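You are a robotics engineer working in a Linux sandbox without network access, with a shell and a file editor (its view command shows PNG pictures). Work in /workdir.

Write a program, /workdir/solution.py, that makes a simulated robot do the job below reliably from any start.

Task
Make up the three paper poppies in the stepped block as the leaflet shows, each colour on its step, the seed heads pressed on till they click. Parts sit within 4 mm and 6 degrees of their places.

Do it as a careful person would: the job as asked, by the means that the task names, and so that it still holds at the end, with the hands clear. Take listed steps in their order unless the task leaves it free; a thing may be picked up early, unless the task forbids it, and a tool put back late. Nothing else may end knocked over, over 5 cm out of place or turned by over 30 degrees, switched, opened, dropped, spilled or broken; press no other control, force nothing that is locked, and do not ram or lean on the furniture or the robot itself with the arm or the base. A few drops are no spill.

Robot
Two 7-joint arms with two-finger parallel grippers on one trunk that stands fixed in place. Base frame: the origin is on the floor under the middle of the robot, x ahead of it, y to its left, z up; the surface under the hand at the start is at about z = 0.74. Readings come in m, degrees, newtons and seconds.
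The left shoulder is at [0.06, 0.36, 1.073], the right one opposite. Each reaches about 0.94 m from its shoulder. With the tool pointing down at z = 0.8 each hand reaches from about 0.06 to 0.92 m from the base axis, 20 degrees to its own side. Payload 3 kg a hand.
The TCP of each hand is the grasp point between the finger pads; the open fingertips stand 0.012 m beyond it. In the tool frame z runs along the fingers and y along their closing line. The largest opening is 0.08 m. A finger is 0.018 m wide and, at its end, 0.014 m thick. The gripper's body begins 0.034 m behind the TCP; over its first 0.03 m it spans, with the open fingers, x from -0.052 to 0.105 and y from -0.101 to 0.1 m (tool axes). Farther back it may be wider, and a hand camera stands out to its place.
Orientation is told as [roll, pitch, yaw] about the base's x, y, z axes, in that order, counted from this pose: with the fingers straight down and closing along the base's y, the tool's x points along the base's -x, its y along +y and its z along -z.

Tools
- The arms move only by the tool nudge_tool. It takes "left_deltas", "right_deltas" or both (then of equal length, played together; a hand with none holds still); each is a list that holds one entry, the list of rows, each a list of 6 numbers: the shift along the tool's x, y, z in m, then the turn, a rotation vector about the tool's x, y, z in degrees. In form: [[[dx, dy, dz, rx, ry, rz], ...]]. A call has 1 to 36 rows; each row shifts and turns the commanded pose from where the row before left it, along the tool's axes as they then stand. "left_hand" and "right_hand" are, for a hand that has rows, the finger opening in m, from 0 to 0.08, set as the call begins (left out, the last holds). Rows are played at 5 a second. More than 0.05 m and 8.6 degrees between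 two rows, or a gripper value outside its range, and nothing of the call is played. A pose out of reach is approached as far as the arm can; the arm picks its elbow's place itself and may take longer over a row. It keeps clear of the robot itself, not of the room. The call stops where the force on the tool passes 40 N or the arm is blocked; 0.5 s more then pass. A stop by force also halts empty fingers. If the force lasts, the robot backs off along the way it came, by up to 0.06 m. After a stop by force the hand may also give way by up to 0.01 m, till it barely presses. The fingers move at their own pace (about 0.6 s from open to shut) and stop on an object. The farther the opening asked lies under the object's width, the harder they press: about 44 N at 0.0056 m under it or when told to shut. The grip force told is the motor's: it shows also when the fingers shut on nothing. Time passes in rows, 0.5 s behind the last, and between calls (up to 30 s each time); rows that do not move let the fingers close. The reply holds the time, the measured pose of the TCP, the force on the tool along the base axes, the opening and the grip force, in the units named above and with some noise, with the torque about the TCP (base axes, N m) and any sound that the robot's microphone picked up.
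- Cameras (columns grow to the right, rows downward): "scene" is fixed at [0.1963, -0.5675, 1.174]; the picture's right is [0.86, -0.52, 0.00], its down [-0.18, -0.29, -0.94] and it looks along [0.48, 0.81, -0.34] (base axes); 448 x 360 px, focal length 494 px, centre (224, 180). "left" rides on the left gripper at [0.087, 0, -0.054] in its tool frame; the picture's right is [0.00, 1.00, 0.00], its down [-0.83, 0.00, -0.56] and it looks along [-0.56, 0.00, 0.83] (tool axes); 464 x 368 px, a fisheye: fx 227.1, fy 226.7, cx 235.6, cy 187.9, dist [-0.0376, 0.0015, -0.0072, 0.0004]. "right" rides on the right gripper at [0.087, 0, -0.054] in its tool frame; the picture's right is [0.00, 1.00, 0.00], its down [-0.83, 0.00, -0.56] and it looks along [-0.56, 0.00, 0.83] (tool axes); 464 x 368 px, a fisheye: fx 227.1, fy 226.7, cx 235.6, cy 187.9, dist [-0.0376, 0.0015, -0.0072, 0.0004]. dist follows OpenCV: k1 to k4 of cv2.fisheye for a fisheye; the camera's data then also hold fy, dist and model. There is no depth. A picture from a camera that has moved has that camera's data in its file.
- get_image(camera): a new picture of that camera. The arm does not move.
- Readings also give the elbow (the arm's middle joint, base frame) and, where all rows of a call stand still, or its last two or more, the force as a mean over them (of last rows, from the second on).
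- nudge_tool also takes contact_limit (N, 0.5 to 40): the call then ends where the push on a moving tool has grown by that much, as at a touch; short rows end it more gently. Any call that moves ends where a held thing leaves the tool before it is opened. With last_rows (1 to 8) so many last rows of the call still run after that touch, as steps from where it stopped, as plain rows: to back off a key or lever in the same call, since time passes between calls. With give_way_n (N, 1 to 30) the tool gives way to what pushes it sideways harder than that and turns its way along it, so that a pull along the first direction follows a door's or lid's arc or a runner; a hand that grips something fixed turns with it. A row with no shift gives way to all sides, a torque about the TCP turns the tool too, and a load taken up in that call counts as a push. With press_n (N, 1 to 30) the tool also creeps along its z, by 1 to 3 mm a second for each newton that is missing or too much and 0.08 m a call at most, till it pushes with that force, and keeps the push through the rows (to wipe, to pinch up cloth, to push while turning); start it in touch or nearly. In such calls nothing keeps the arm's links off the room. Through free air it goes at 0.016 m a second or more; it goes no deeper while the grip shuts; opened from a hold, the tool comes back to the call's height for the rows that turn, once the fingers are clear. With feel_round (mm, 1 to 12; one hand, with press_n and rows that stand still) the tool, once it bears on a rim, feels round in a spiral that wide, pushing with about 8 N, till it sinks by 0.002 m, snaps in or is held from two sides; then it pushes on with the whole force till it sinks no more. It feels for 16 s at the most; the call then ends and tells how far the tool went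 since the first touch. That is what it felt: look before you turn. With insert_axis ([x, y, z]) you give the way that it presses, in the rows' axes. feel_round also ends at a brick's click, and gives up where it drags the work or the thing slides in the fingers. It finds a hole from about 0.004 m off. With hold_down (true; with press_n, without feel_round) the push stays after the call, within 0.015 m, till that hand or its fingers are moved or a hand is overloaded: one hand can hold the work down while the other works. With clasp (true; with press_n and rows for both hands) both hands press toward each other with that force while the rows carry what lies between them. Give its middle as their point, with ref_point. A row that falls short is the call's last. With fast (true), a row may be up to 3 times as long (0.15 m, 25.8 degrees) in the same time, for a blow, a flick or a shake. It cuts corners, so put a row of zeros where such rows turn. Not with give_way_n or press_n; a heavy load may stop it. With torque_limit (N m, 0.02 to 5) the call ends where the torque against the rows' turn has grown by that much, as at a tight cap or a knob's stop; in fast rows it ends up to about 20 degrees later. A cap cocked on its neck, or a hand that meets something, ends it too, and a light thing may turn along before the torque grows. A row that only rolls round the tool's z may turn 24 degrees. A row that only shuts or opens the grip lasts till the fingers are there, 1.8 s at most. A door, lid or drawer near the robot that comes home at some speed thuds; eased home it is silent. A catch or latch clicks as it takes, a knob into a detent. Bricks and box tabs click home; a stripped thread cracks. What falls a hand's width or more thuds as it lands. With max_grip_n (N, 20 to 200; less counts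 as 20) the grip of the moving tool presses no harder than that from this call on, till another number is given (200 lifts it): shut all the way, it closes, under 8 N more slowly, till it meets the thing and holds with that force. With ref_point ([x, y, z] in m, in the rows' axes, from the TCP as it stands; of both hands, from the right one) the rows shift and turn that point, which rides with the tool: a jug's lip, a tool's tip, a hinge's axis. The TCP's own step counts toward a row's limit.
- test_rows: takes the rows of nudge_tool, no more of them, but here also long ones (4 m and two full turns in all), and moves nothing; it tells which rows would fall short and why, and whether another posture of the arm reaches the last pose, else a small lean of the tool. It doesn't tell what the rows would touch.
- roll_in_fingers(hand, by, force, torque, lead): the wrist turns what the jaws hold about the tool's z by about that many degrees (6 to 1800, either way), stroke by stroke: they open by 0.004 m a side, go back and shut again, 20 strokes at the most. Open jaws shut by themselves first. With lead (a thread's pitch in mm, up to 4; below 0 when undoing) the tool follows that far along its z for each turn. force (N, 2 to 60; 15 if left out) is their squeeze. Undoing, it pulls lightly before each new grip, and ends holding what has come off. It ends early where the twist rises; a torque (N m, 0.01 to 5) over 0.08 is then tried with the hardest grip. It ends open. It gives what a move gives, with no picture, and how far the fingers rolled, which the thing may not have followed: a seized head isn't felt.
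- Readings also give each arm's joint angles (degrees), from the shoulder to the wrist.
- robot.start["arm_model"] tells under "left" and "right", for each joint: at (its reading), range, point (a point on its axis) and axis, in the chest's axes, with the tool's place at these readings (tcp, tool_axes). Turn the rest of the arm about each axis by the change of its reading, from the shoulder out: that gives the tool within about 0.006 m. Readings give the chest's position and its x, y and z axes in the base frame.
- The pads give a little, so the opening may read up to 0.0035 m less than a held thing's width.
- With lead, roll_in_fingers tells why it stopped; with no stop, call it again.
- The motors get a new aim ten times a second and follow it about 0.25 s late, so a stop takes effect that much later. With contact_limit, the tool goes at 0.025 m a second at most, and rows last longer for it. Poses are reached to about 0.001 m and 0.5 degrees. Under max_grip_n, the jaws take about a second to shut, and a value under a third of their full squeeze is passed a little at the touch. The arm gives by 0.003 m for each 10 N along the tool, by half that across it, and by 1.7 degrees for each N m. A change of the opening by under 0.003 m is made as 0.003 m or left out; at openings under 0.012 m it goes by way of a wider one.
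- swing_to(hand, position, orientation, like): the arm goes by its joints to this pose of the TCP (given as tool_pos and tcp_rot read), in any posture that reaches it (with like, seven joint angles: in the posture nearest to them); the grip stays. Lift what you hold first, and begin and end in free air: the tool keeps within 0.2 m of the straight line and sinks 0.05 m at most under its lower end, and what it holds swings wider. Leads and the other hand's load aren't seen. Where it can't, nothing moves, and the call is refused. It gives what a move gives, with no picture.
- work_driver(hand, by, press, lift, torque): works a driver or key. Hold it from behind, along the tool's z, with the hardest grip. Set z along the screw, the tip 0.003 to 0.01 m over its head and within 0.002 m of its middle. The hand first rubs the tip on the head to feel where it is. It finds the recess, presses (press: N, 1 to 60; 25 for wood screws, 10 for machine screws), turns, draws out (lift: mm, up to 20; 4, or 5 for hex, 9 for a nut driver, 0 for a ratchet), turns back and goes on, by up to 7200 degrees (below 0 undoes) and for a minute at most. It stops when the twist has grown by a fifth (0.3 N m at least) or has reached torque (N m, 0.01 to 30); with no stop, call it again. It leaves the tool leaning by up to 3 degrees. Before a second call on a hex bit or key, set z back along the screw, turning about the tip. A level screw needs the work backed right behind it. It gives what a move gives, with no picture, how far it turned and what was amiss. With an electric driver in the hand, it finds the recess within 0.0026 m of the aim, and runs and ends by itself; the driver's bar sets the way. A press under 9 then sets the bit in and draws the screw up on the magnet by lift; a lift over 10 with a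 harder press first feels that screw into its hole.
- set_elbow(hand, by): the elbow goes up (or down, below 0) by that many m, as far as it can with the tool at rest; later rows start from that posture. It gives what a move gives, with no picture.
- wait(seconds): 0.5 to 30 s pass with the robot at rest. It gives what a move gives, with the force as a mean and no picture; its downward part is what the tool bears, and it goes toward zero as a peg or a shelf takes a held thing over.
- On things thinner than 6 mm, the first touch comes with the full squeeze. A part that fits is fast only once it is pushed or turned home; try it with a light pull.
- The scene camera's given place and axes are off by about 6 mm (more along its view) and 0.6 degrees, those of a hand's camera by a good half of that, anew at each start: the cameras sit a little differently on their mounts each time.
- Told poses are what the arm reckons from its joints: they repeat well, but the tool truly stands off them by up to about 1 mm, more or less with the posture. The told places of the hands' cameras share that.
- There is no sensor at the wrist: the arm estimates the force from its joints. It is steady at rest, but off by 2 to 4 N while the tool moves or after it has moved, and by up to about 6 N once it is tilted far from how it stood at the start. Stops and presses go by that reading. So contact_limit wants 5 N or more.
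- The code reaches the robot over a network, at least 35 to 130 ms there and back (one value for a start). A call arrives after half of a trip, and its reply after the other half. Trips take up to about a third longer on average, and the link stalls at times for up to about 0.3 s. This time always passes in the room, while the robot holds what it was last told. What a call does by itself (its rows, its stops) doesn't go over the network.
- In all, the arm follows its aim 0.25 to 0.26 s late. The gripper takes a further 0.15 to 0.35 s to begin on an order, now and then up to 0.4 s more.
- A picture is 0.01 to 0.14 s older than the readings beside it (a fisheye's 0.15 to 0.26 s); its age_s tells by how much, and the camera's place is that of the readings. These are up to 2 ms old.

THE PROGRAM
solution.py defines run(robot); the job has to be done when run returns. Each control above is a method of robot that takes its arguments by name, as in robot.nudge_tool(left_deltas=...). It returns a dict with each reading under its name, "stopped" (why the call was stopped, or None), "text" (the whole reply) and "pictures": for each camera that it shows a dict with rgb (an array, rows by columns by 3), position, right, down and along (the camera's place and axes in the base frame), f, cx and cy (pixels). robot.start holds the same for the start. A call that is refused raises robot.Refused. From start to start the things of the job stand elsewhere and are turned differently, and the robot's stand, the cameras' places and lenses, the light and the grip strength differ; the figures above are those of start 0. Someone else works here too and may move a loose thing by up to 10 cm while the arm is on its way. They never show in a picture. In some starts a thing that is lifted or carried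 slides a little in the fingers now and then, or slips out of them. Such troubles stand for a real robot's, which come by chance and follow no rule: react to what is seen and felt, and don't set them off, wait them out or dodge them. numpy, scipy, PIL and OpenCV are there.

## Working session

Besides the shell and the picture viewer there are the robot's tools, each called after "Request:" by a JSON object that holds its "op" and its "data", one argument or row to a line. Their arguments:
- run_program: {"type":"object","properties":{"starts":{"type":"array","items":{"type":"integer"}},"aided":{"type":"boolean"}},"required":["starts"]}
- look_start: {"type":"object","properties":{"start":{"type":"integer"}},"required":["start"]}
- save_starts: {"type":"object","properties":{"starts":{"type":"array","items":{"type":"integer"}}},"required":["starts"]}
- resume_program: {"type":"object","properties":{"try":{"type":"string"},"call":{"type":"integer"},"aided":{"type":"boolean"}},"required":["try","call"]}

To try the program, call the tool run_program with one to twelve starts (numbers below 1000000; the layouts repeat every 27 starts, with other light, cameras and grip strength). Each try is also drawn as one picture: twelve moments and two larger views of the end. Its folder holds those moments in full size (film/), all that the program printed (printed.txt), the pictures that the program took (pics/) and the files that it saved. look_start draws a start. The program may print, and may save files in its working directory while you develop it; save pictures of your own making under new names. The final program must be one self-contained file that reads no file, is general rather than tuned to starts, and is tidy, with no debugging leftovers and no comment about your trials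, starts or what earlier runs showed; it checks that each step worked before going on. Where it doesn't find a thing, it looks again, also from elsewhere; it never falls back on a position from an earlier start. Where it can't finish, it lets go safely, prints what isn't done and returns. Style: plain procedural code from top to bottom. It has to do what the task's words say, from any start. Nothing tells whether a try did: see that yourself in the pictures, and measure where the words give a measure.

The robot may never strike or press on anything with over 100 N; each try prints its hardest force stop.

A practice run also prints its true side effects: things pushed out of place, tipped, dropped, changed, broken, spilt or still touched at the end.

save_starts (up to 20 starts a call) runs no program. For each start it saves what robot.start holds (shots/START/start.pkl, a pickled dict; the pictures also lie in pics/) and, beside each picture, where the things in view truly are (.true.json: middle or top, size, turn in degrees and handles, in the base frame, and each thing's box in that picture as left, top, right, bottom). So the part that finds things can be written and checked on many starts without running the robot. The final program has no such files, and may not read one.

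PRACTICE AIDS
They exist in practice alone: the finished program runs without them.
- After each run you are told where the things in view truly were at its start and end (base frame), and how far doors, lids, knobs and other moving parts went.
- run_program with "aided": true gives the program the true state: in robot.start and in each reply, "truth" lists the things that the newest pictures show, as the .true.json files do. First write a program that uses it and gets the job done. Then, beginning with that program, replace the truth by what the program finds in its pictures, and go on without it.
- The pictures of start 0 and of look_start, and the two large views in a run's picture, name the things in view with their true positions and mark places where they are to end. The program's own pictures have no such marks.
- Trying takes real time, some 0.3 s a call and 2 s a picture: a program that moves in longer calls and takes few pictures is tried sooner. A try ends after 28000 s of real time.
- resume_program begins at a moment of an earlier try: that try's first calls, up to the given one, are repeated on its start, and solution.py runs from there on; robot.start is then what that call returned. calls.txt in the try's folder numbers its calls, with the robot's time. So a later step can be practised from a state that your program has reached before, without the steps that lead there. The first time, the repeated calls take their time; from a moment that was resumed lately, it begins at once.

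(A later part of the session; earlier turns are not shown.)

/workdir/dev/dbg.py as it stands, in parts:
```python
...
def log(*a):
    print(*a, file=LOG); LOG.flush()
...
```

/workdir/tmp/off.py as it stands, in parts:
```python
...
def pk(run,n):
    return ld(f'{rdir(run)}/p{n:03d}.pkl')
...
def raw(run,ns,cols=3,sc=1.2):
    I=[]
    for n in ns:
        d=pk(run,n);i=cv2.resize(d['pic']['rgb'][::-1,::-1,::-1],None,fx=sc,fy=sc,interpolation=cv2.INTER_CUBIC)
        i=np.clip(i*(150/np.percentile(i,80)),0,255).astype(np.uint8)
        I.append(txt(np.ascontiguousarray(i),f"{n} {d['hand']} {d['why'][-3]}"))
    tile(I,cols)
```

Request:
{"op": "run_program", "data": {
  "starts": [5,10,11,12,13,14],
  "aided": true
}}

```text
start 5: the program ran to its end; ended at 1287 s after 837 calls; force stops 0; side effects: none; picture: runs/024_start5/film.png
truly, at the start (base frame, m): stepped block middle [0.68, 0.242, 0.767], turned -85.0 degrees; poppy stem middle [0.809, 0.121, 0.814], turned -97.0 degrees; leaf collar middle [0.575, 0.375, 0.751], turned -95.0 degrees; large orange petal cup middle [0.664, -0.002, 0.754], turned -168.0 degrees; small orange petal cup middle [0.779, 0.492, 0.753], turned -52.0 degrees; poppy stem middle [0.803, 0.069, 0.814], turned -97.0 degrees; leaf collar middle [0.476, 0.515, 0.751], turned 66.0 degrees; large yellow petal cup middle [0.573, 0.628, 0.754], turned -169.0 degrees; small yellow petal cup middle [0.533, 0.206, 0.753], turned 174.0 degrees; poppy stem middle [0.796, 0.018, 0.814], turned -97.0 degrees; leaf collar middle [0.44, 0.158, 0.751], turned 99.0 degrees; large pink petal cup middle [0.648, 0.505, 0.754], turned -17.0 degrees; small pink petal cup middle [0.783, 0.251, 0.753], turned 32.0 degrees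; seed head middle [0.516, 0.27, 0.749], turned 151.0 degrees; seed head middle [0.455, 0.369, 0.749], turned 58.0 degrees; seed head middle [0.87, -0.109, 0.749], turned 125.0 degrees
truly, at the end (base frame, m): stepped block middle [0.68, 0.242, 0.767], turned -85.0 degrees; poppy stem middle [0.672, 0.335, 0.838], turned -136.0 degrees; leaf collar middle [0.68, 0.242, 0.819], turned -138.0 degrees; large orange petal cup middle [0.673, 0.335, 0.896], turned -126.0 degrees; small orange petal cup middle [0.429, 0.338, 0.753], turned 74.0 degrees; poppy stem middle [0.68, 0.242, 0.826], turned -173.0 degrees; leaf collar middle [0.672, 0.336, 0.831], turned 129.0 degrees; large yellow petal cup middle [0.68, 0.242, 0.884], turned 92.0 degrees; small yellow petal cup middle [0.68, 0.242, 0.891], turned 87.0 degrees; poppy stem middle [0.688, 0.148, 0.814], turned -77.0 degrees; leaf collar middle [0.688, 0.148, 0.807], turned 117.0 degrees; large pink petal cup middle [0.689, 0.148, 0.872], turned 19.0 degrees; small pink petal cup middle [0.688, 0.147, 0.879], turned -41.0 degrees; seed head middle [0.42, 0.157, 0.749], turned 170.0 degrees; seed head middle [0.52, 0.026, 0.749], turned 68.0 degrees; seed head middle [0.535, -0.09, 0.749], turned -101.0 degrees
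stem: something is in the way at the collar
stem: something is in the way at the collar
stem: something is in the way at the collar
collar: the collar does not go on
head: the fingers missed the head
head: the fingers missed the head
head: the left hand did not get there: stopped in row 11 (left hand): the held thing left the tool; the commanded pose is now the measured one
head: the fingers missed the head
head: the left hand did not get there: stopped in row 5 (left hand): the held thing left the tool; the commanded pose is now the measured one
head: the right hand did not get there: stopped in row 12 (right hand): the held thing left the tool; the commanded pose is now the measured one
Not done: the head of the pink flower is not on, nor what comes after it
cpu 52 pics 188 calls 595

start 10: the program ran to its end; ended at 1470 s after 952 calls; force stops 0; side effects: none; picture: runs/024_start10/film.png
truly, at the start (base frame, m): stepped block middle [0.693, 0.251, 0.767], turned -91.0 degrees; poppy stem middle [0.775, 0.138, 0.814], turned -89.0 degrees; leaf collar middle [0.541, 0.487, 0.751], turned -63.0 degrees; large orange petal cup middle [0.453, 0.06, 0.754], turned 98.0 degrees; small orange petal cup middle [0.588, 0.261, 0.753], turned 177.0 degrees; poppy stem middle [0.776, 0.086, 0.814], turned -89.0 degrees; leaf collar middle [0.503, 0.317, 0.751], turned 91.0 degrees; large yellow petal cup middle [0.398, 0.559, 0.754], turned 105.0 degrees; small yellow petal cup middle [0.789, 0.247, 0.753], turned -48.0 degrees; poppy stem middle [0.776, 0.034, 0.814], turned -89.0 degrees; leaf collar middle [0.555, 0.054, 0.751], turned -102.0 degrees; large pink petal cup middle [0.769, 0.542, 0.754], turned -108.0 degrees; small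 pink petal cup middle [0.81, 0.408, 0.753], turned 78.0 degrees; seed head middle [0.848, 0.094, 0.749], turned -117.0 degrees; seed head middle [0.614, 0.064, 0.749], turned 109.0 degrees; seed head middle [0.643, 0.473, 0.749], turned 75.0 degrees
truly, at the end (base frame, m): stepped block middle [0.693, 0.251, 0.767], turned -91.0 degrees; poppy stem middle [0.691, 0.158, 0.814], turned -76.0 degrees; leaf collar middle [0.694, 0.251, 0.819], turned -148.0 degrees; large orange petal cup middle [0.695, 0.345, 0.896], turned 157.0 degrees; small orange petal cup middle [0.44, 0.195, 0.753], turned 131.0 degrees; poppy stem middle [0.694, 0.251, 0.827], turned -79.0 degrees; leaf collar middle [0.691, 0.158, 0.807], turned 109.0 degrees; large yellow petal cup middle [0.698, 0.251, 0.885], turned 83.0 degrees; small yellow petal cup middle [0.72, 0.247, 0.898], turned 153.0 degrees; poppy stem middle [0.695, 0.346, 0.838], turned -91.0 degrees; leaf collar middle [0.695, 0.345, 0.831], turned -57.0 degrees; large pink petal cup middle [0.691, 0.158, 0.872], turned 81.0 degrees; small pink petal cup middle [0.691, 0.157, 0.879], turned -6.0 degrees; seed head middle [0.415, -0.213, 0.749], turned 64.0 degrees; seed head middle [0.416, -0.092, 0.749], turned -117.0 degrees; seed head middle [0.368, 0.317, 0.749], turned 164.0 degrees
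large pink: the large pink is not where it was
small yellow: the small yellow does not go on
small yellow: the small yellow is not in the hand
small yellow: no small yellow is to be seen
small yellow: no small yellow is to be seen
small yellow: no small yellow is to be seen
small yellow: no small yellow is to be seen
Not done: the small yellow of the yellow flower is not on, nor what comes after it
cpu 82 pics 285 calls 597

start 11: the program ran to its end; ended at 803 s after 530 calls; force stops 0; side effects: none; picture: runs/024_start11/film.png
truly, at the start (base frame, m): stepped block middle [0.687, 0.257, 0.767], turned -76.0 degrees; poppy stem middle [0.808, 0.017, 0.814], turned -89.0 degrees; leaf collar middle [0.419, 0.289, 0.751], turned -85.0 degrees; large orange petal cup middle [0.468, -0.008, 0.754], turned -124.0 degrees; small orange petal cup middle [0.718, 0.505, 0.753], turned 115.0 degrees; poppy stem middle [0.808, -0.035, 0.814], turned -89.0 degrees; leaf collar middle [0.539, 0.24, 0.751], turned -107.0 degrees; large yellow petal cup middle [0.547, 0.626, 0.754], turned -2.0 degrees; small yellow petal cup middle [0.708, -0.083, 0.753], turned -129.0 degrees; poppy stem middle [0.809, -0.087, 0.814], turned -89.0 degrees; leaf collar middle [0.412, 0.164, 0.751], turned -16.0 degrees; large pink petal cup middle [0.541, 0.363, 0.754], turned -177.0 degrees; small pink petal cup middle [0.812, 0.451, 0.753], turned -103.0 degrees; seed head middle [0.601, -0.083, 0.749], turned 74.0 degrees; seed head middle [0.565, 0.071, 0.749], turned 126.0 degrees; seed head middle [0.707, 0.037, 0.749], turned 87.0 degrees
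truly, at the end (base frame, m): stepped block middle [0.687, 0.257, 0.767], turned -76.0 degrees; poppy stem middle [0.71, 0.166, 0.814], turned -119.0 degrees; leaf collar middle [0.71, 0.166, 0.807], turned -57.0 degrees; large orange petal cup middle [0.664, 0.348, 0.896], turned -119.0 degrees; small orange petal cup middle [0.664, 0.348, 0.903], turned 10.0 degrees; poppy stem middle [0.687, 0.257, 0.826], turned -76.0 degrees; leaf collar middle [0.664, 0.347, 0.831], turned -42.0 degrees; large yellow petal cup middle [0.687, 0.257, 0.884], turned -43.0 degrees; small yellow petal cup middle [0.687, 0.257, 0.891], turned -82.0 degrees; poppy stem middle [0.664, 0.348, 0.838], turned -75.0 degrees; leaf collar middle [0.687, 0.257, 0.819], turned -128.0 degrees; large pink petal cup middle [0.71, 0.166, 0.872], turned 172.0 degrees; small pink petal cup middle [0.71, 0.166, 0.879], turned -169.0 degrees; seed head middle [0.664, 0.348, 0.914], turned -46.0 degrees; seed head middle [0.71, 0.166, 0.89], turned -61.0 degrees; seed head middle [0.687, 0.257, 0.902], turned -46.0 degrees
collar: the collar is not where it was
The three poppies are made up.
cpu 26 pics 118 calls 367

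start 12: the program ran to its end; ended at 964 s after 629 calls; force stops 0; side effects: none; picture: runs/024_start12/film.png
truly, at the start (base frame, m): stepped block middle [0.665, 0.3, 0.767], turned -90.0 degrees; poppy stem middle [0.77, 0.085, 0.814], turned -75.0 degrees; leaf collar middle [0.45, 0.426, 0.751], turned -72.0 degrees; large orange petal cup middle [0.536, -0.022, 0.754], turned 139.0 degrees; small orange petal cup middle [0.786, 0.456, 0.753], turned -9.0 degrees; poppy stem middle [0.784, 0.035, 0.814], turned -75.0 degrees; leaf collar middle [0.595, 0.371, 0.751], turned -92.0 degrees; large yellow petal cup middle [0.459, 0.548, 0.754], turned 146.0 degrees; small yellow petal cup middle [0.811, 0.195, 0.753], turned -162.0 degrees; poppy stem middle [0.797, -0.015, 0.814], turned -75.0 degrees; leaf collar middle [0.585, 0.109, 0.751], turned -15.0 degrees; large pink petal cup middle [0.673, 0.519, 0.754], turned -18.0 degrees; small pink petal cup middle [0.759, 0.356, 0.753], turned 32.0 degrees; seed head middle [0.425, 0.122, 0.749], turned 3.0 degrees; seed head middle [0.545, 0.367, 0.749], turned 33.0 degrees; seed head middle [0.459, 0.325, 0.749], turned 162.0 degrees
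truly, at the end (base frame, m): stepped block middle [0.665, 0.3, 0.767], turned -90.0 degrees; poppy stem middle [0.665, 0.206, 0.814], turned -45.0 degrees; leaf collar middle [0.665, 0.206, 0.807], turned -71.0 degrees; large orange petal cup middle [0.665, 0.394, 0.896], turned 158.0 degrees; small orange petal cup middle [0.665, 0.394, 0.903], turned -97.0 degrees; poppy stem middle [0.665, 0.3, 0.826], turned -61.0 degrees; leaf collar middle [0.665, 0.394, 0.831], turned 125.0 degrees; large yellow petal cup middle [0.665, 0.301, 0.884], turned 86.0 degrees; small yellow petal cup middle [0.665, 0.301, 0.891], turned 174.0 degrees; poppy stem middle [0.665, 0.394, 0.838], turned -60.0 degrees; leaf collar middle [0.666, 0.301, 0.819], turned -144.0 degrees; large pink petal cup middle [0.665, 0.206, 0.872], turned 16.0 degrees; small pink petal cup middle [0.666, 0.206, 0.879], turned -4.0 degrees; seed head middle [0.665, 0.394, 0.915], turned -50.0 degrees; seed head middle [0.665, 0.3, 0.902], turned -68.0 degrees; seed head middle [0.665, 0.206, 0.89], turned -68.0 degrees
The three poppies are made up.
cpu 27 pics 130 calls 457

start 13: the program ran to its end; ended at 1028 s after 692 calls; force stops 0; side effects: none; picture: runs/024_start13/film.png
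truly, at the start (base frame, m): stepped block middle [0.66, 0.288, 0.767], turned -89.0 degrees; poppy stem middle [0.808, 0.021, 0.814], turned -92.0 degrees; leaf collar middle [0.476, 0.357, 0.751], turned -32.0 degrees; large orange petal cup middle [0.666, -0.046, 0.754], turned 71.0 degrees; small orange petal cup middle [0.787, 0.374, 0.753], turned 140.0 degrees; poppy stem middle [0.806, -0.031, 0.814], turned -92.0 degrees; leaf collar middle [0.544, 0.245, 0.751], turned -11.0 degrees; large yellow petal cup middle [0.501, 0.488, 0.754], turned -112.0 degrees; small yellow petal cup middle [0.746, 0.141, 0.753], turned -85.0 degrees; poppy stem middle [0.804, -0.083, 0.814], turned -92.0 degrees; leaf collar middle [0.534, 0.163, 0.751], turned 167.0 degrees; large pink petal cup middle [0.776, 0.494, 0.754], turned -14.0 degrees; small pink petal cup middle [0.781, 0.264, 0.753], turned 88.0 degrees; seed head middle [0.512, -0.029, 0.749], turned 114.0 degrees; seed head middle [0.707, 0.072, 0.749], turned 146.0 degrees; seed head middle [0.509, 0.105, 0.749], turned 16.0 degrees
truly, at the end (base frame, m): stepped block middle [0.66, 0.288, 0.767], turned -89.0 degrees; poppy stem middle [0.662, 0.194, 0.814], turned -117.0 degrees; leaf collar middle [0.662, 0.194, 0.807], turned -68.0 degrees; large orange petal cup middle [0.658, 0.382, 0.896], turned 87.0 degrees; small orange petal cup middle [0.658, 0.382, 0.903], turned 85.0 degrees; poppy stem middle [0.66, 0.288, 0.826], turned -100.0 degrees; leaf collar middle [0.66, 0.288, 0.819], turned -143.0 degrees; large yellow petal cup middle [0.66, 0.288, 0.884], turned -128.0 degrees; small yellow petal cup middle [0.659, 0.288, 0.891], turned 178.0 degrees; poppy stem middle [0.658, 0.382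, 0.838], turned -76.0 degrees; leaf collar middle [0.658, 0.382, 0.831], turned 127.0 degrees; large pink petal cup middle [0.662, 0.194, 0.872], turned -128.0 degrees; small pink petal cup middle [0.662, 0.194, 0.879], turned 91.0 degrees; seed head middle [0.662, 0.194, 0.89], turned -72.0 degrees; seed head middle [0.658, 0.382, 0.914], turned -45.0 degrees; seed head middle [0.66, 0.288, 0.902], turned -41.0 degrees
head: no head is to be seen
The three poppies are made up.
cpu 48 pics 174 calls 469

start 14: the program ran to its end; ended at 1412 s after 916 calls; force stops 0; side effects: none; picture: runs/024_start14/film.png
truly, at the start (base frame, m): stepped block middle [0.652, 0.278, 0.767], turned 96.0 degrees; poppy stem middle [0.772, 0.04, 0.814], turned -91.0 degrees; leaf collar middle [0.691, 0.491, 0.751], turned 101.0 degrees; large orange petal cup middle [0.664, -0.054, 0.754], turned -90.0 degrees; small orange petal cup middle [0.803, 0.344, 0.753], turned 48.0 degrees; poppy stem middle [0.771, -0.012, 0.814], turned -91.0 degrees; leaf collar middle [0.482, 0.359, 0.751], turned -131.0 degrees; large yellow petal cup middle [0.505, 0.485, 0.754], turned -30.0 degrees; small yellow petal cup middle [0.414, 0.184, 0.753], turned -63.0 degrees; poppy stem middle [0.77, -0.064, 0.814], turned -91.0 degrees; leaf collar middle [0.579, 0.087, 0.751], turned -175.0 degrees; large pink petal cup middle [0.789, 0.499, 0.754], turned -17.0 degrees; small pink petal cup middle [0.534, -0.048, 0.753], turned -34.0 degrees; seed head middle [0.556, 0.149, 0.749], turned 10.0 degrees; seed head middle [0.855, -0.016, 0.749], turned 22.0 degrees; seed head middle [0.374, -0.064, 0.749], turned 143.0 degrees
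truly, at the end (base frame, m): stepped block middle [0.652, 0.278, 0.767], turned 96.0 degrees; poppy stem middle [0.642, 0.372, 0.814], turned -60.0 degrees; leaf collar middle [0.663, 0.185, 0.831], turned -49.0 degrees; large orange petal cup middle [0.663, 0.185, 0.896], turned -87.0 degrees; small orange petal cup middle [0.663, 0.184, 0.903], turned 92.0 degrees; poppy stem middle [0.653, 0.278, 0.826], turned -70.0 degrees; leaf collar middle [0.642, 0.371, 0.807], turned -63.0 degrees; large yellow petal cup middle [0.652, 0.278, 0.884], turned -87.0 degrees; small yellow petal cup middle [0.652, 0.278, 0.891], turned -89.0 degrees; poppy stem middle [0.663, 0.185, 0.838], turned -85.0 degrees; leaf collar middle [0.653, 0.278, 0.819], turned 44.0 degrees; large pink petal cup middle [0.642, 0.372, 0.872], turned -160.0 degrees; small pink petal cup middle [0.642, 0.372, 0.879], turned 5.0 degrees; seed head middle [0.642, 0.372, 0.89], turned -28.0 degrees; seed head middle [0.855, -0.016, 0.749], turned 22.0 degrees; seed head middle [0.524, 0.145, 0.755], turned -85.0 degrees
head: the left hand did not get there: stopped in row 7 (left hand): the held thing left the tool; the commanded pose is now the measured one
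head: no hand can get at the head
head: no hand can get at the head
head: no hand can get at the head
head: no hand can get at the head
head: no hand can get at the head
Not done: the head of the yellow flower is not on, nor what comes after it
cpu 55 pics 272 calls 551
```

```bash
cd /workdir; grep -h '  probe' runs/024*/log.txt | awk '{print $2,$3}' | sort | uniq -c; grep -v '^    t=' runs/024_start5/log.txt | awk '/^  pic/{n=$2; next} {print "p" n, $0}' | grep -v 'feel short \[[^]]* -\?[0-2]\.[0-9]\? *\]\|  close\|seated\|mouth' | cut -c1-150 | grep -A200 'PUT small' | head -70
```

```text
     22 collar False
     18 collar True
      4 head False
     10 head True
      1 large False
     18 large True
     18 small False
     16 small True
      1 stem False
     18 stem True
p148 PUT small pink 2 call 448
p150   hold small pink m0.76 at [ 0.7  0.3 29. ] change [ 0.1  0.3 -0.2] 0.9deg est-true [1.  1.1 1.1] tilt 1.1/0 yaw -179/-3.0
p150   probe small True [-0.8 -0.3  2.8] z -11.4
p151 TAKE small yellow at [531.9 204.5 739.5] build=True [(3.9, 'l', -15, 0), (3.9, 'l', -30, 0), (3.9, 'l', 0, 0)]
p153 PUT small yellow 1 call 468
p155   hold small yellow m0.82 at [ 0.4 -0.1 28.4] change [ 0.2 -0.1 -0.9] 1.4deg est-true [0.5 1.3 2. ] tilt 1.5/0 yaw -85/89.0
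p155   probe small True [-0.2  0.   3.2] z -11.2
p156 TAKE small orange at [779.8 492.3 739.7] build=True [(2.8, 'l', -255, 0), (2.5, 'l', 90, 0), (2.1, 'l', 75, 0)]
p158 PUT small orange 0 call 484
p160   hold small orange m0.85 at [-0.7 -0.2 28.5] change [-0.5 -0.2 -0.4] 0.6deg est-true [-0.5  0.8  0.9] tilt 0.5/0 yaw -176/-179.0
p160   probe small True [-0.4  0.1  3.7] z -11.9
p161 TAKE head at [361.1  39.  748.8] build=True [(4.0, 'r', 56, 0)]
p163 OVER
p164   hold head m0.71 at [ 4.4 -0.1  4. ] change [-0.1 -0.1 -0.8] 0.5deg est-true [ 0.5 -1.8 -0.8] tilt 45.5/45 yaw 90/-78.0
p166   feel short [-0.3  4.5  4.9]
p166 TROUBLE the fingers missed the head match 0.3611111111111111
p166 OVER
p167   hold head m0.85 at [ 8.  -0.1 12.4] change [ 3.7 -0.1  8.4] 12.0deg est-true [ 1.1  7.6 -0.5] tilt 33.2/42 yaw 90/-76.0
p169   feel short [-3.   4.8  9.7]
p169 TROUBLE the fingers missed the head match 0.7211538461538461
p169 OVER
p169 TROUBLE the left hand did not get there: stopped in row 11 (left hand): the held thing left the tool; the commanded pose is now the measured one 
p169 OVER
p170   hold head m0.67 at [ 8.3  0.  14.8] change [0.3 0.  2.4] 0.2deg est-true [ 1.  10.5 -0.4] tilt 33.5/45 yaw 90/-75.0
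p172 TROUBLE the fingers missed the head match 0.6893203883495146
p172 OVER
p173   hold head m0.63 at [ 8.4  0.1 15. ] change [0.1 0.1 0.2] 1.0deg est-true [ 0.2 10.  -0.4] tilt 32.5/45 yaw 90/-75.0
p175 PUT head 2 call 567
p175 TROUBLE the left hand did not get there: stopped in row 5 (left hand): the held thing left the tool; the commanded pose is now the measured one m
p175 SURVEY
p186 SURVEYED 3 of 3 [array([-4.1,  3.2,  6. ]), array([ 1. , -1.7, -4.6])]
p186 TAKE head at [365.7 247.2 748.9] build=True [(4.0, 'r', 82, 0)]
p188 OVER
p188 TROUBLE the right hand did not get there: stopped in row 12 (right hand): the held thing left the tool; the commanded pose is now the measured on
```

```bash
cd /workdir && cat > tmp/lg.sh <<'EOF'
#!/bin/sh
# lg.sh run start from_pic to_pic [all]
awk -v a=$3 -v b=$4 '/^  pic/{n=$2; next} n>=a && n<=b {print "p" n, $0}' /workdir/runs/$(printf %03d $1)_start$2/log.txt | if [ -z "$5" ]; then grep -v '     t='; else cat; fi | sed 's/  */ /g; s/the force on the tool changed by as much as was asked.*/TOUCH/' | cut -c1-${W:-165}
EOF
chmod +x tmp/lg.sh; tmp/lg.sh 24 5 157 161 all; tmp/lg.sh 24 5 163 169 all
```

```text
p157 close small orange v1 m0.99 moved [-0.1 0.6 0.2] est-true [0.7 0.9 0.4] tilt 0.0/0 yaw -47/-52.0
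p157 t=1045 l n=2 move [780. 491.9 802.9] [-0.1, -0.1, 104.8] F [0.4, 0.8, 0.6] op 0.0722 
p157 t=1048 l n=10 feel_to [780.2 491.8 768.2] [-0.1, -0.1, 104.8] F [0.6, 0.4, 0.4] op 0.0722 
p157 feel short [ 0.5 -1.1 -0.7]
p158 close small orange v2 m0.91 moved [ 0.3 -0.1 0.7] est-true [0.9 0.8 1.1] tilt 0.0/0 yaw -48/-52.0
p158 t=1049 l n=2 move [780. 492. 769.5] [-0.1, -0.1, 104.8] F [0.6, 0.5, 0.4] op 0.0722 
p158 t=1052 l n=7 set_fingers [779.6 492.4 769.5] [-0.1, -0.1, 105.3] F [0.1, 0.8, 0.8] op 0.0486 
p158 t=1054 l n=5 move [779.7 492.5 809.8] [-0.1, -0.1, 105.3] F [0.9, 0.9, -0.9] op 0.0486 
p158 PUT small orange 0 call 484
p158 t=1059 l n=22 move [ 664.3 313.6 1030.4] [0.1, -0.1, -21.7] F [1.0, 1.5, 1.3] op 0.0486 
p158 t=1060 l n=4 move [664.2 313.4 960.6] [0.1, -0.1, -21.7] F [2.1, 1.1, 0.2] op 0.0486 
p159 t=1061 l n=3 move [682. 360.2 960.9] [-0.1, 0.0, -21.7] F [0.5, 0.7, 0.2] op 0.0486 
p160 hold small orange m0.85 at [-0.7 -0.2 28.5] change [-0.5 -0.2 -0.4] 0.6deg est-true [-0.5 0.8 0.9] tilt 0.5/0 yaw -176/-179.0
p160 mouth m0.90 [672.6 336.2 906.8] off nominal [-0.6 -0.3 0.7]
p160 t=1063 l n=2 move [673.3 336.2 953.8] [0.1, 0.4, -21.2] F [0.9, 0.8, 1.5] op 0.0486 
p160 t=1064 l n=3 move [672.6 336.5 939.1] [0.1, 0.4, -20.7] F [0.4, 0.1, 0.2] op 0.0486 
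p160 t=1065 l n=2 move [671.8 336. 937.9] [0.1, 0.4, -20.7] F [1.0, 0.5, 0.2] op 0.0486 
p160 t=1066 l n=2 move [672.1 337.4 938. ] [0.1, 0.4, -20.7] F [0.8, 0.5, 0.2] op 0.0486 
p160 t=1067 l n=2 move [672.6 336.4 939.1] [0.1, 0.4, -20.7] F [0.8, 0.7, 0.5] op 0.0486 
p160 t=1069 l n=6 slip_on [672.1 336.3 931.3] [0.1, 0.4, -20.7] F [0.9, 0.1, -0.5] op 0.0486 
p160 t=1070 l n=3 feel_to [672.5 336.2 923.5] [0.1, 0.4, -20.7] F [0.4, 0.3, 1.2] op 0.0486 
p160 feel short [ 0.1 -0. 0.3]
p160 probe small True [-0.4 0.1 3.7] z -11.9
p160 t=1072 l n=7 set_fingers [672.5 336.2 923.9] [0.1, 0.4, -20.7] F [0.4, 0.4, 0.9] op 0.0578 
p160 t=1074 l n=6 move [671.8 336.4 968.7] [0.1, 0.4, -20.7] F [1.7, 0.9, -0.2] op 0.0578 
p161 seated m0.69 small orange est-true [ 2.2 0.5 -45.4] tilt 0.0/0 yaw -85/-178.0
p161 TAKE head at [361.1 39. 748.8] build=True [(4.0, 'r', 56, 0)]
p161 t=1077 l n=10 move [ 419.9 500.3 1050.1] [0.1, 0.2, 0.0] F [0.5, 0.5, 0.2] op 0.0578 
p161 t=1080 r n=15 move [ 363. 42.8 1028.5] [0.0, 0.1, 55.9] F [-0.3, -1.5, -0.4] op 0.0445 
p161 t=1084 r n=9 move [363. 41.9 793.7] [0.0, 0.1, 55.8] F [-0.5, -0.1, 0.4] op 0.0445 
p163 close head v2 m0.93 moved [-0.4 0. 0.1] est-true [ 0.1 -1.3 -0. ] tilt 90.0/90 yaw 57/-32.0
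p163 t=1088 r n=2 move [362.9 41.5 753.8] [0.0, 0.1, 57.0] F [0.2, -0.7, 1.7] op 0.0445 
p163 t=1092 r n=7 set_fingers [362.9 41.5 753.8] [0.0, 0.1, 57.0] F [0.2, -0.6, 1.5] op 0.0167 
p163 t=1093 r n=5 move [362.2 40.9 794. ] [0.0, 0.1, 57.0] F [-0.9, 0.6, -1.0] op 0.0167 
p163 OVER
p163 t=1097 r n=17 move [ 450.8 0.4 1030.7] [-0.2, -45.0, 90.0] F [-1.1, -0.3, -0.2] op 0.0167 
p163 t=1098 r n=3 move [ 449.5 0.4 1000.3] [-0.2, -44.9, 90.5] F [0.1, -1.3, 0.7] op 0.0167 
p164 hold head m0.71 at [ 4.4 -0.1 4. ] change [-0.1 -0.1 -0.8] 0.5deg est-true [ 0.5 -1.8 -0.8] tilt 45.5/45 yaw 90/-78.0
p164 t=1102 l n=18 move [ 428.8 54.2 1048.9] [0.4, -45.5, -90.0] F [0.1, 1.0, -0.7] op 0.0486 
p165 t=1104 l n=2 move [ 469.3 54.4 1047.8] [0.4, -45.5, -89.9] F [-0.7, 0.6, -0.9] op 0.0486 
p166 t=1106 l n=5 move [ 453.5 43.3 1032.8] [0.9, -45.8, -90.0] F [6.0, 12.8, 12.0] op 0.0559 
p166 t=1107 l n=2 move [ 449.1 37.6 1027. ] [0.4, -45.4, -89.8] F [5.3, 10.7, 10.7] op 0.0559 
p166 t=1108 l n=6 feel_to [ 449.6 36.3 1025.2] [0.4, -45.4, -89.8] F [0.0, 0.4, 0.3] op 0.0513 stopped in row 3 (left hand): TOUCH
p166 t=1109 l n=2 feel_to [ 450.1 37.4 1026.3] [0.4, -45.3, -89.8] F [0.0, 0.3, 0.2] op 0.0471 
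p166 t=1110 l n=6 feel_to [ 449.8 30.6 1020.1] [0.4, -45.3, -89.8] F [0.2, 0.8, 0.8] op 0.0464 stopped in row 5 (left hand): TOUCH
p166 t=1112 l n=2 feel_to [ 449.3 31.3 1021.2] [0.4, -45.4, -89.8] F [0.6, 0.4, 0.4] op 0.0464 
p166 t=1113 l n=4 feel_to [ 449.3 29.4 1019.6] [0.4, -45.4, -89.9] F [0.7, -0.2, 0.7] op 0.0464 stopped in row 3 (left hand): TOUCH
p166 feel short [-0.3 4.5 4.9]
p166 t=1115 l n=7 set_fingers [ 449.5 29.4 1019.5] [0.4, -45.4, -90.4] F [0.7, -0.4, 0.5] op 0.046 
p166 t=1116 l n=5 move [ 449.9 82.6 1070.5] [0.5, -45.4, -90.4] F [-0.7, 0.5, 0.3] op 0.046 
p166 TROUBLE the fingers missed the head match 0.3611111111111111
p166 t=1117 l n=2 recover [ 449.8 82.4 1070.4] [0.5, -45.4, -90.4] F [-0.8, 0.4, 0.3] op 0.046 
p166 t=1119 r n=4 recover [ 447.3 -10.5 1022.6] [0.4, -43.9, 90.1] F [-0.4, -0.8, -0.9] op 0.0171 
p166 OVER
p166 t=1123 l n=19 move [ 421. 500.3 1047.7] [-0.3, 0.2, -0.1] F [-0.1, 1.1, 0.2] op 0.046 
p166 t=1124 r n=3 move [ 450.1 -0.7 1030.2] [0.1, -45.3, 90.3] F [0.2, -1.2, 0.1] op 0.0171 
p166 t=1126 r n=3 move [ 450. -0.1 1000. ] [0.0, -45.2, 89.9] F [-0.9, -0.5, 1.4] op 0.0171 
p167 hold head m0.85 at [ 8. -0.1 12.4] change [ 3.7 -0.1 8.4] 12.0deg est-true [ 1.1 7.6 -0.5] tilt 33.2/42 yaw 90/-76.0
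p167 t=1130 l n=17 move [ 429.8 44. 1048.5] [0.0, -33.3, -90.2] F [0.6, 0.7, 0.7] op 0.046 
p168 t=1131 l n=2 move [ 470.5 44.2 1048.5] [0.0, -33.2, -90.1] F [-0.1, 1.3, 0.0] op 0.046 
p169 t=1132 l n=5 move [ 452.5 29.1 1028.3] [0.4, -33.3, -89.9] F [4.5, 5.1, 4.4] op 0.046 
p169 t=1134 l n=2 move [ 451.9 27.8 1027.1] [0.1, -33.4, -89.6] F [7.0, 8.6, 6.8] op 0.046 
p169 t=1134 l n=2 move [ 451.7 27.7 1027. ] [-0.2, -33.4, -89.7] F [7.2, 9.0, 7.0] op 0.046 
p169 t=1136 l n=2 move [ 451.2 27.6 1026.7] [0.1, -33.1, -90.2] F [7.0, 9.5, 7.8] op 0.046 
p169 t=1137 l n=6 feel_to [ 446.8 22.2 1021. ] [-0.5, -33.2, -90.4] F [0.1, 2.2, 0.7] op 0.0399 stopped in row 3 (left hand): TOUCH
p169 t=1138 l n=2 feel_to [ 446.7 22.7 1021.4] [-0.5, -33.2, -90.4] F [0.6, 1.2, -0.1] op 0.0388 
p169 t=1139 l n=5 feel_to [ 447.2 21.7 1020.5] [-0.5, -33.2, -90.4] F [0.1, 2.3, 0.0] op 0.038 stopped in row 3 (left hand): TOUCH
p169 feel short [-3. 4.8 9.7]
p169 t=1141 l n=7 set_fingers [ 447.2 21.7 1020.5] [-0.5, -33.2, -90.4] F [0.1, 2.1, -0.3] op 0.0376 
p169 t=1142 l n=5 move [ 449.7 60.7 1077.3] [0.1, -33.0, -89.6] F [-0.2, -0.2, 0.2] op 0.0376 
p169 TROUBLE the fingers missed the head match 0.7211538461538461
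p169 t=1143 l n=2 recover [ 449.7 60.7 1077.2] [0.1, -33.0, -89.7] F [-0.4, 0.0, 0.0] op 0.0376 
p169 t=1145 r n=4 recover [ 450.8 -4.6 1027.5] [0.0, -45.3, 89.9] F [-0.6, -0.2, -0.7] op 0.0171 
p169 OVER
p169 t=1148 l n=18 move [ 430.6 321.2 1060.8] [-0.2, -13.6, -36.3] F [0.2, 1.5, 1.0] op 0.0319 stopped in row 11 (left hand): the held thing left the tool; the comma
p169 TROUBLE the left hand did not get there: stopped in row 11 (left hand): the held thing left the tool; the commanded pose is now the measured one match 0.7211538
p169 t=1148 l n=2 recover [ 430.6 321.2 1060.8] [-0.2, -13.6, -36.3] F [0.4, 1.4, 1.0] op 0.035 
p169 t=1150 r n=2 recover [ 450.8 -5. 1028.7] [0.0, -45.3, 89.9] F [-2.2, -0.6, 0.4] op 0.0171 
p169 OVER
p169 t=1152 l n=9 move [ 420. 500.4 1050.1] [0.1, 0.0, 0.3] F [1.7, 0.9, -0.2] op 0.035 
p169 t=1153 r n=3 move [ 449.8 -0.7 1028.6] [0.0, -45.3, 89.8] F [0.0, -1.5, 0.8] op 0.0171 
p169 t=1154 r n=2 move [450. -0.6 999.1] [0.1, -44.7, 89.9] F [-0.5, -0.8, 1.7] op 0.0171 
```

```bash
cd /workdir/tmp && python3 -c "
from off import *
raw((24,5),[158,160,161,164,165,166],3,0.9)
for n in (160,161,176,177,178,179,180): print(n,[(t['centre'],t['tilt']) for t in pk((24,5),n)['truth'] if 'small orange' in t['name']])
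"
```

```text
160 [([0.683, 0.359, 0.945], 0)]
161 [([0.671, 0.336, 0.948], 0)]
176 [([0.429, 0.338, 0.753], 180)]
177 [([0.429, 0.338, 0.753], 180)]
178 [([0.429, 0.338, 0.753], 180)]
179 [([0.429, 0.338, 0.753], 180)]
180 [([0.429, 0.338, 0.753], 180)]
```

View /workdir/tmp/z.png

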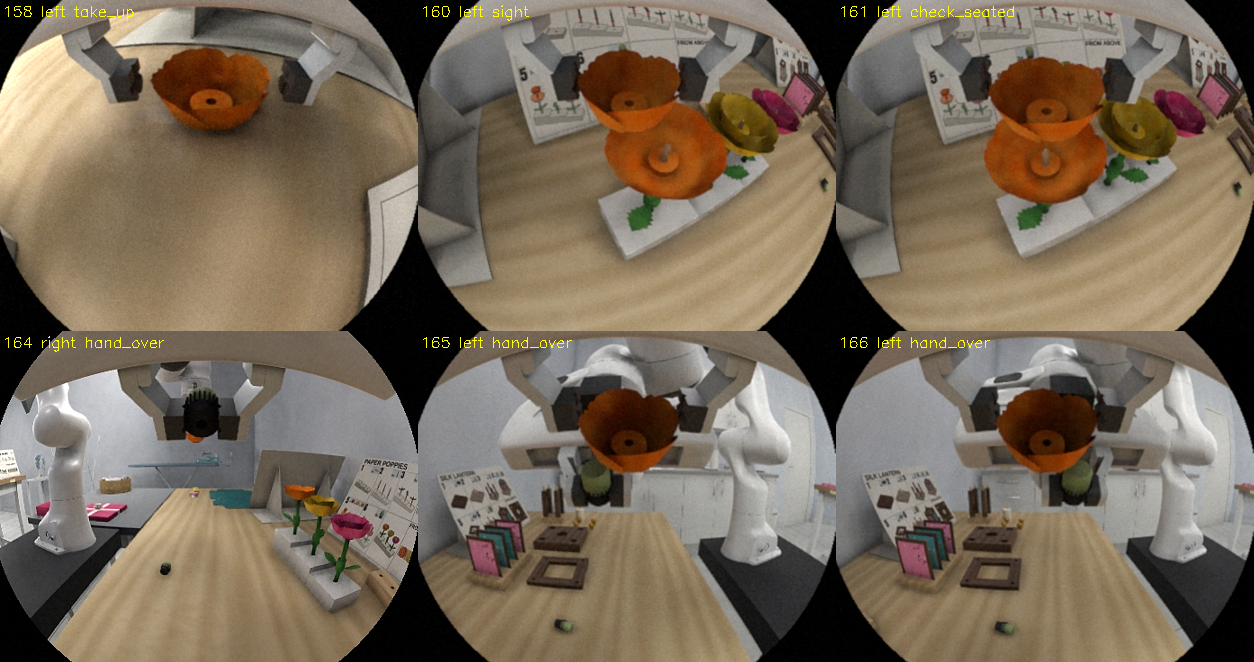

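```bash
cd /workdir && grep -n 'PUT small yellow' runs/024_start10/log.txt; N=$(awk '/^  pic/{n=$2} /^PUT small yellow/{print n; exit}' runs/024_start10/log.txt); echo $N; tmp/lg.sh 24 10 $N $((N+4)) all;  tmp/lg.sh 24 10 $((N+5)) $((N+14)) | grep -v feel; cd tmp; python3 -c "
from off import *
raw((24,10),[$N+1,$N+2,$N+3,$N+4,$N+8,$N+28],3,0.9)"
```

```text
594:PUT small yellow 1 call 311
771:PUT small yellow 1 call 410
115
p115 close small yellow v2 m0.91 moved [ 0.3 -0. 0.2] est-true [-0.1 -0.2 0.9] tilt 0.0/0 yaw 93/-93.0
p115 t=738 l n=2 move [607.5 579. 769.7] [0.3, 0.0, 15.1] F [1.0, 1.0, 1.8] op 0.0726 
p115 t=739 l n=2 move [608.4 579.3 769.9] [0.3, 0.0, 15.1] F [0.5, 0.9, 1.5] op 0.0726 
p115 t=740 l n=2 move [607.9 580.5 769.9] [-0.1, -0.1, 14.6] F [0.4, 1.4, 2.4] op 0.0726 
p115 t=741 l n=2 move [608.2 580.4 768.9] [-0.1, -0.1, 15.1] F [0.4, 1.8, 2.9] op 0.0726 
p115 t=744 l n=7 set_fingers [608.2 580.4 768.9] [-0.1, -0.1, 15.1] F [0.5, 1.8, 2.9] op 0.0479 
p115 t=746 l n=5 move [608.6 580.1 808.6] [-0.1, -0.1, 15.1] F [0.2, 1.3, 0.5] op 0.0479 
p115 PUT small yellow 1 call 311
p115 t=750 l n=18 move [ 669.5 246.1 1029.2] [-0.1, -0.3, -78.7] F [0.8, 0.8, 1.5] op 0.0472 
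p115 t=751 l n=4 move [669.2 247.2 948.8] [-0.2, -0.2, -79.2] F [0.5, 1.5, 2.3] op 0.0469 
p116 t=752 l n=3 move [718.4 257.3 949.2] [0.0, 0.0, -78.8] F [0.1, -0.1, 2.3] op 0.0465 
p117 hold small yellow m0.61 at [ 0. 0.4 28.3] change [-0.4 0.4 -0.2] 1.1deg est-true [-2.2 -0.4 -0.6] tilt 1.0/13 yaw 10/172.0
p117 mouth m0.98 [692.5 251.7 895.1] off nominal [-1.6 -0.6 0.4]
p117 t=754 l n=3 move [692.5 251.4 941.5] [-0.2, 1.0, -89.5] F [1.6, 1.0, 2.9] op 0.0465 
p117 t=756 l n=3 move [692.1 251.2 926.5] [-0.2, 1.0, -90.0] F [-0.1, 1.7, 2.5] op 0.0465 
p117 t=758 l n=6 slip_on [693.1 251.1 923.3] [0.0, 1.0, -90.0] F [-0.7, 1.5, 9.2] op 0.0469 
p117 probe small False [ 0.1 -0. 3.1] z -0.1
p117 t=759 l n=4 move [693.2 251.6 943.6] [-0.2, 1.0, -90.0] F [0.2, 1.2, 1.2] op 0.0465 
p117 t=760 l n=2 move [669.1 251.9 949. ] [-0.2, 0.9, -90.0] F [0.0, 2.0, 2.0] op 0.0465 
p118 t=761 l n=3 move [719.2 251.9 948.5] [0.1, 1.1, -89.6] F [0.9, 1.3, 0.9] op 0.0465 
p119 hold small yellow m0.54 at [ 0.1 0.2 28.3] change [0.1 0.2 0.1] 0.1deg est-true [-2.6 0.5 -0.3] tilt 0.2/13 yaw 2/162.0
p119 mouth m0.96 [693. 251.7 895.3] off nominal [-1.1 -0.6 0.7]
p119 t=763 l n=2 move [692.9 250.6 941.9] [0.1, 1.0, -93.3] F [1.1, 1.5, 2.0] op 0.0465 
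p119 t=764 l n=3 move [692.5 251.1 926.1] [0.1, 1.1, -93.3] F [0.7, 1.9, 3.2] op 0.0465 
p119 t=766 l n=6 slip_on [693.2 250.9 923.4] [0.3, 1.1, -93.3] F [0.9, 1.6, 9.4] op 0.0469 
p119 probe small False [ 0.1 -0.1 2.5] z -0.2
p119 t=767 l n=4 move [692.9 250.8 943.4] [0.1, 1.1, -93.2] F [2.2, 1.4, 1.2] op 0.0465 
p119 t=768 l n=2 move [669.4 253.8 948.9] [0.1, 1.1, -93.2] F [0.8, -0.1, 1.4] op 0.0465 
p121 hold small yellow m0.51 at [ 0.4 0.2 28.1] change [0.2 0.2 0.1] 0.5deg est-true [-2.2 0.7 -0.8] tilt 0.6/13 yaw 1/158.0
p121 mouth m0.98 [693.1 251.4 895.5] off nominal [-0.9 -0.8 0.8]
p121 probe small False [ 0.7 -1.2 3. ] z -0.3
p123 hold small yellow m0.52 at [ 0.7 0.2 27.9] change [0.3 0.2 0.1] 0.6deg est-true [-2.2 0.8 -0.5] tilt 0.5/13 yaw 2/155.0
p123 mouth m0.98 [693.1 251.4 895.7] off nominal [-0.9 -0.8 1.1]
p123 probe small False [-1.4 -0.1 3. ] z -0.3
p125 hold small yellow m0.54 at [ 1. 0.1 27.7] change [0.3 0.1 0.1] 0.5deg est-true [-2.1 1.5 -0.2] tilt 0.6/13 yaw -4/152.0
p125 mouth m0.95 [692.7 251.2 895.4] off nominal [-1.4 -1.1 0.8]
p125 probe small False [1.6 0.9 3.3] z 0.3
p127 hold small yellow m0.50 at [ 0.9 0.2 28. ] change [-0.1 0.2 -0. ] 0.1deg est-true [-2. 0.5 -0.6] tilt 0.1/13 yaw -1/155.0
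p127 mouth m0.97 [692.8 251. 895.5] off nominal [-1.2 -1.3 0.8]
p127 probe small False [-0.4 -2.5 2.8] z -0.8
p129 hold small yellow m0.55 at [ 1.4 0.1 27.4] change [0.5 0.1 0.2] 0.8deg est-true [-2.7 1.5 -0.3] tilt 0.8/13 yaw -1/154.0
p129 mouth m0.98 [692.7 251.4 895.7] off nominal [-1.3 -0.8 1. ]
p129 probe small False [-1.3 2.3 3.1] z 1.0
```

View /workdir/tmp/z.png

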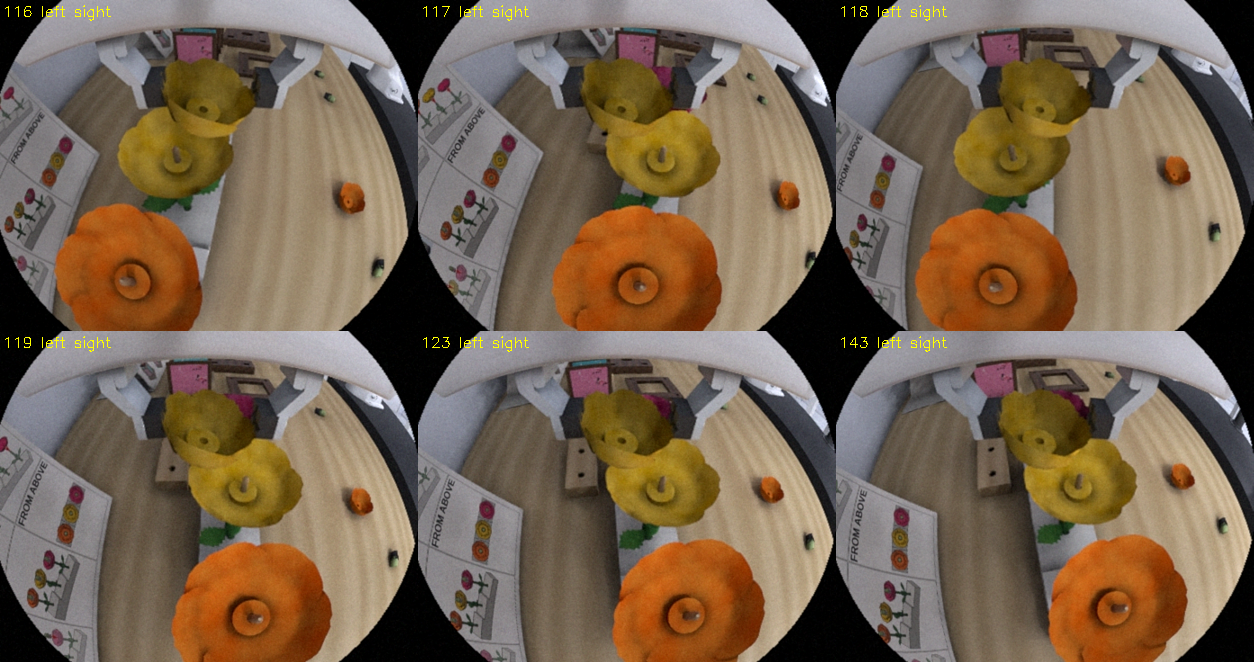

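```bash
cd /workdir && for s in 5 10 11 12 13 14; do echo "s$s: $(grep 'probe collar\|probe head\|probe large\|probe stem' runs/024_start$s/log.txt | sed 's/  */ /g; s/ probe //; s/True/T/; s/False/F/' | awk '{if ($2=="F" || prev=="F") printf "%s; ", $0; prev=$2}')"; done; N=$(awk '/^  pic/{n=$2} /probe collar False/{print n; exit}' runs/024_start5/log.txt); tmp/lg.sh 24 5 $N $((N+2)) all
```

```text
s5: collar F [-0. -0. 3.2] z -23.1; collar F [-0.2 0.1 3.1] z -23.9; collar F [ 0. -0.4 2.8] z -24.0; collar F [-1. 0.7 2.9] z -24.1; collar F [1.2 0.3 3. ] z -24.2; collar F [-0.9 -1.1 3. ] z -24.2; collar F [0.1 1.5 3.3] z -24.3; collar F [ 0.9 -0.2 2.4] z -21.5; collar F [-1.2 0.1 2.5] z -24.4; collar F [1. 1.7 2.9] z -24.7; collar F [ 0.2 -1.4 3.1] z -24.5; collar F [-1.1 1.1 3.2] z -24.4; collar F [1.5 0.4 2.8] z -24.3; collar F [-1.7 -1.1 2.9] z -24.5; collar F [1.1 1.8 2.9] z -24.3; collar T [0.2 0.1 2.6] z -46.4; 
s10: large F [0. 0.2 2.9] z -0.4; large T [-0.1 -0. 2.7] z -24.4; 
s11: stem F [ 0.3 -0.2 3. ] z 1.0; stem T [-0.7 -0. 2.9] z -23.5; 
s12: collar F [0.1 0.1 3. ] z -24.5; collar F [ 0.1 -0.3 2.9] z -24.4; collar F [-0.1 -0.4 3.2] z -24.3; collar T [-1. 0.8 3.6] z -47.2; head F [-0.2 -0. 3.6] z 0.6; head T [0.3 0.1 2.9] z -5.9; 
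s13: collar F [0.2 0.2 3.2] z -23.5; collar T [-0.1 0.4 3.2] z -47.2; head F [-0.2 -0. 3. ] z 0.3; head F [0.2 0.3 2.9] z 0.7; head T [ 0.9 -0.2 3.4] z -5.3; 
s14: collar F [ 0.4 -0.3 2.8] z -23.9; collar F [0.4 0.6 2.8] z -24.3; collar F [ 0.4 -1.2 3.1] z -24.6; collar T [-0.7 0.7 3.2] z -47.1; head F [-0.2 -0.3 3.1] z 0.7; head T [-0.1 -0.2 3.2] z -5.5; 
p90 hold collar m0.71 at [ 0.3 0.2 19.3] change [ 0. 0.2 -0.1] 0.6deg est-true [1.6 1.6 1.3] tilt 0.7/0 yaw 36/-144.0
p90 mouth m0.93 [680.7 242.8 894.1] off nominal [-0.2 0. -0. ]
p90 t=632 l n=2 move [680.3 242.7 931.5] [0.0, -0.6, -117.8] F [0.6, 0.5, 0.9] op 0.0163 
p90 t=634 l n=3 move [680.5 242.8 916.6] [0.0, -0.6, -117.8] F [-0.2, 0.3, 0.5] op 0.0163 
p90 t=636 l n=8 feel_to [681.2 242.6 891.7] [0.0, -0.7, -117.8] F [0.4, 1.7, 0.7] op 0.0163 
p90 feel short [ 0.7 -0.2 0.4]
p90 t=638 l n=6 slip_on [681.7 241.8 890.3] [0.3, -0.5, -117.8] F [0.7, 1.5, 10.4] op 0.0163 
p90 probe collar False [-0. -0. 3.2] z -23.1
p90 t=640 l n=6 move [680.9 241.1 933.8] [0.0, -0.7, -117.8] F [-0.6, 0.3, 0.1] op 0.0163 
p90 t=641 l n=2 move [658.8 254.6 941.7] [0.0, -0.6, -117.8] F [0.5, 0.6, 0.1] op 0.0163 
p91 t=642 l n=3 move [702.8 230.8 940.9] [0.0, -0.6, -117.3] F [0.2, 0.5, 0.3] op 0.0163 
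p92 hold collar m0.72 at [-0.5 0.1 19.9] change [-0.8 0.1 -1.3] 0.4deg est-true [0.6 1.1 1. ] tilt 0.3/1 yaw 41/-138.0
p92 mouth m0.95 [681.4 243.8 894.3] off nominal [0.5 1. 0.2]
p92 t=643 l n=2 move [681.2 244.5 931.9] [0.1, -0.2, -116.8] F [-0.3, 0.9, -0.9] op 0.0163 
p92 t=644 l n=3 move [681.5 244.1 917.3] [0.1, -0.2, -116.8] F [0.0, 1.1, 0.5] op 0.0163 
p92 t=646 l n=8 feel_to [682. 244. 892.2] [0.1, -0.2, -116.8] F [-1.3, 0.1, -0.2] op 0.0163 
p92 feel short [ 0.5 -0.3 0.1]
p92 t=648 l n=6 slip_on [683. 243.2 890.3] [0.4, -0.2, -116.8] F [-1.3, 0.2, 8.5] op 0.0163 
p92 probe collar False [-0.2 0.1 3.1] z -23.9
p92 t=650 l n=6 move [682.7 242.9 933.9] [0.6, -0.4, -116.9] F [-0.2, 0.5, -0.3] op 0.0163 
p92 t=651 l n=2 move [658.9 254.8 941.2] [0.1, -0.2, -117.4] F [0.4, 1.3, 0.5] op 0.0163 
```

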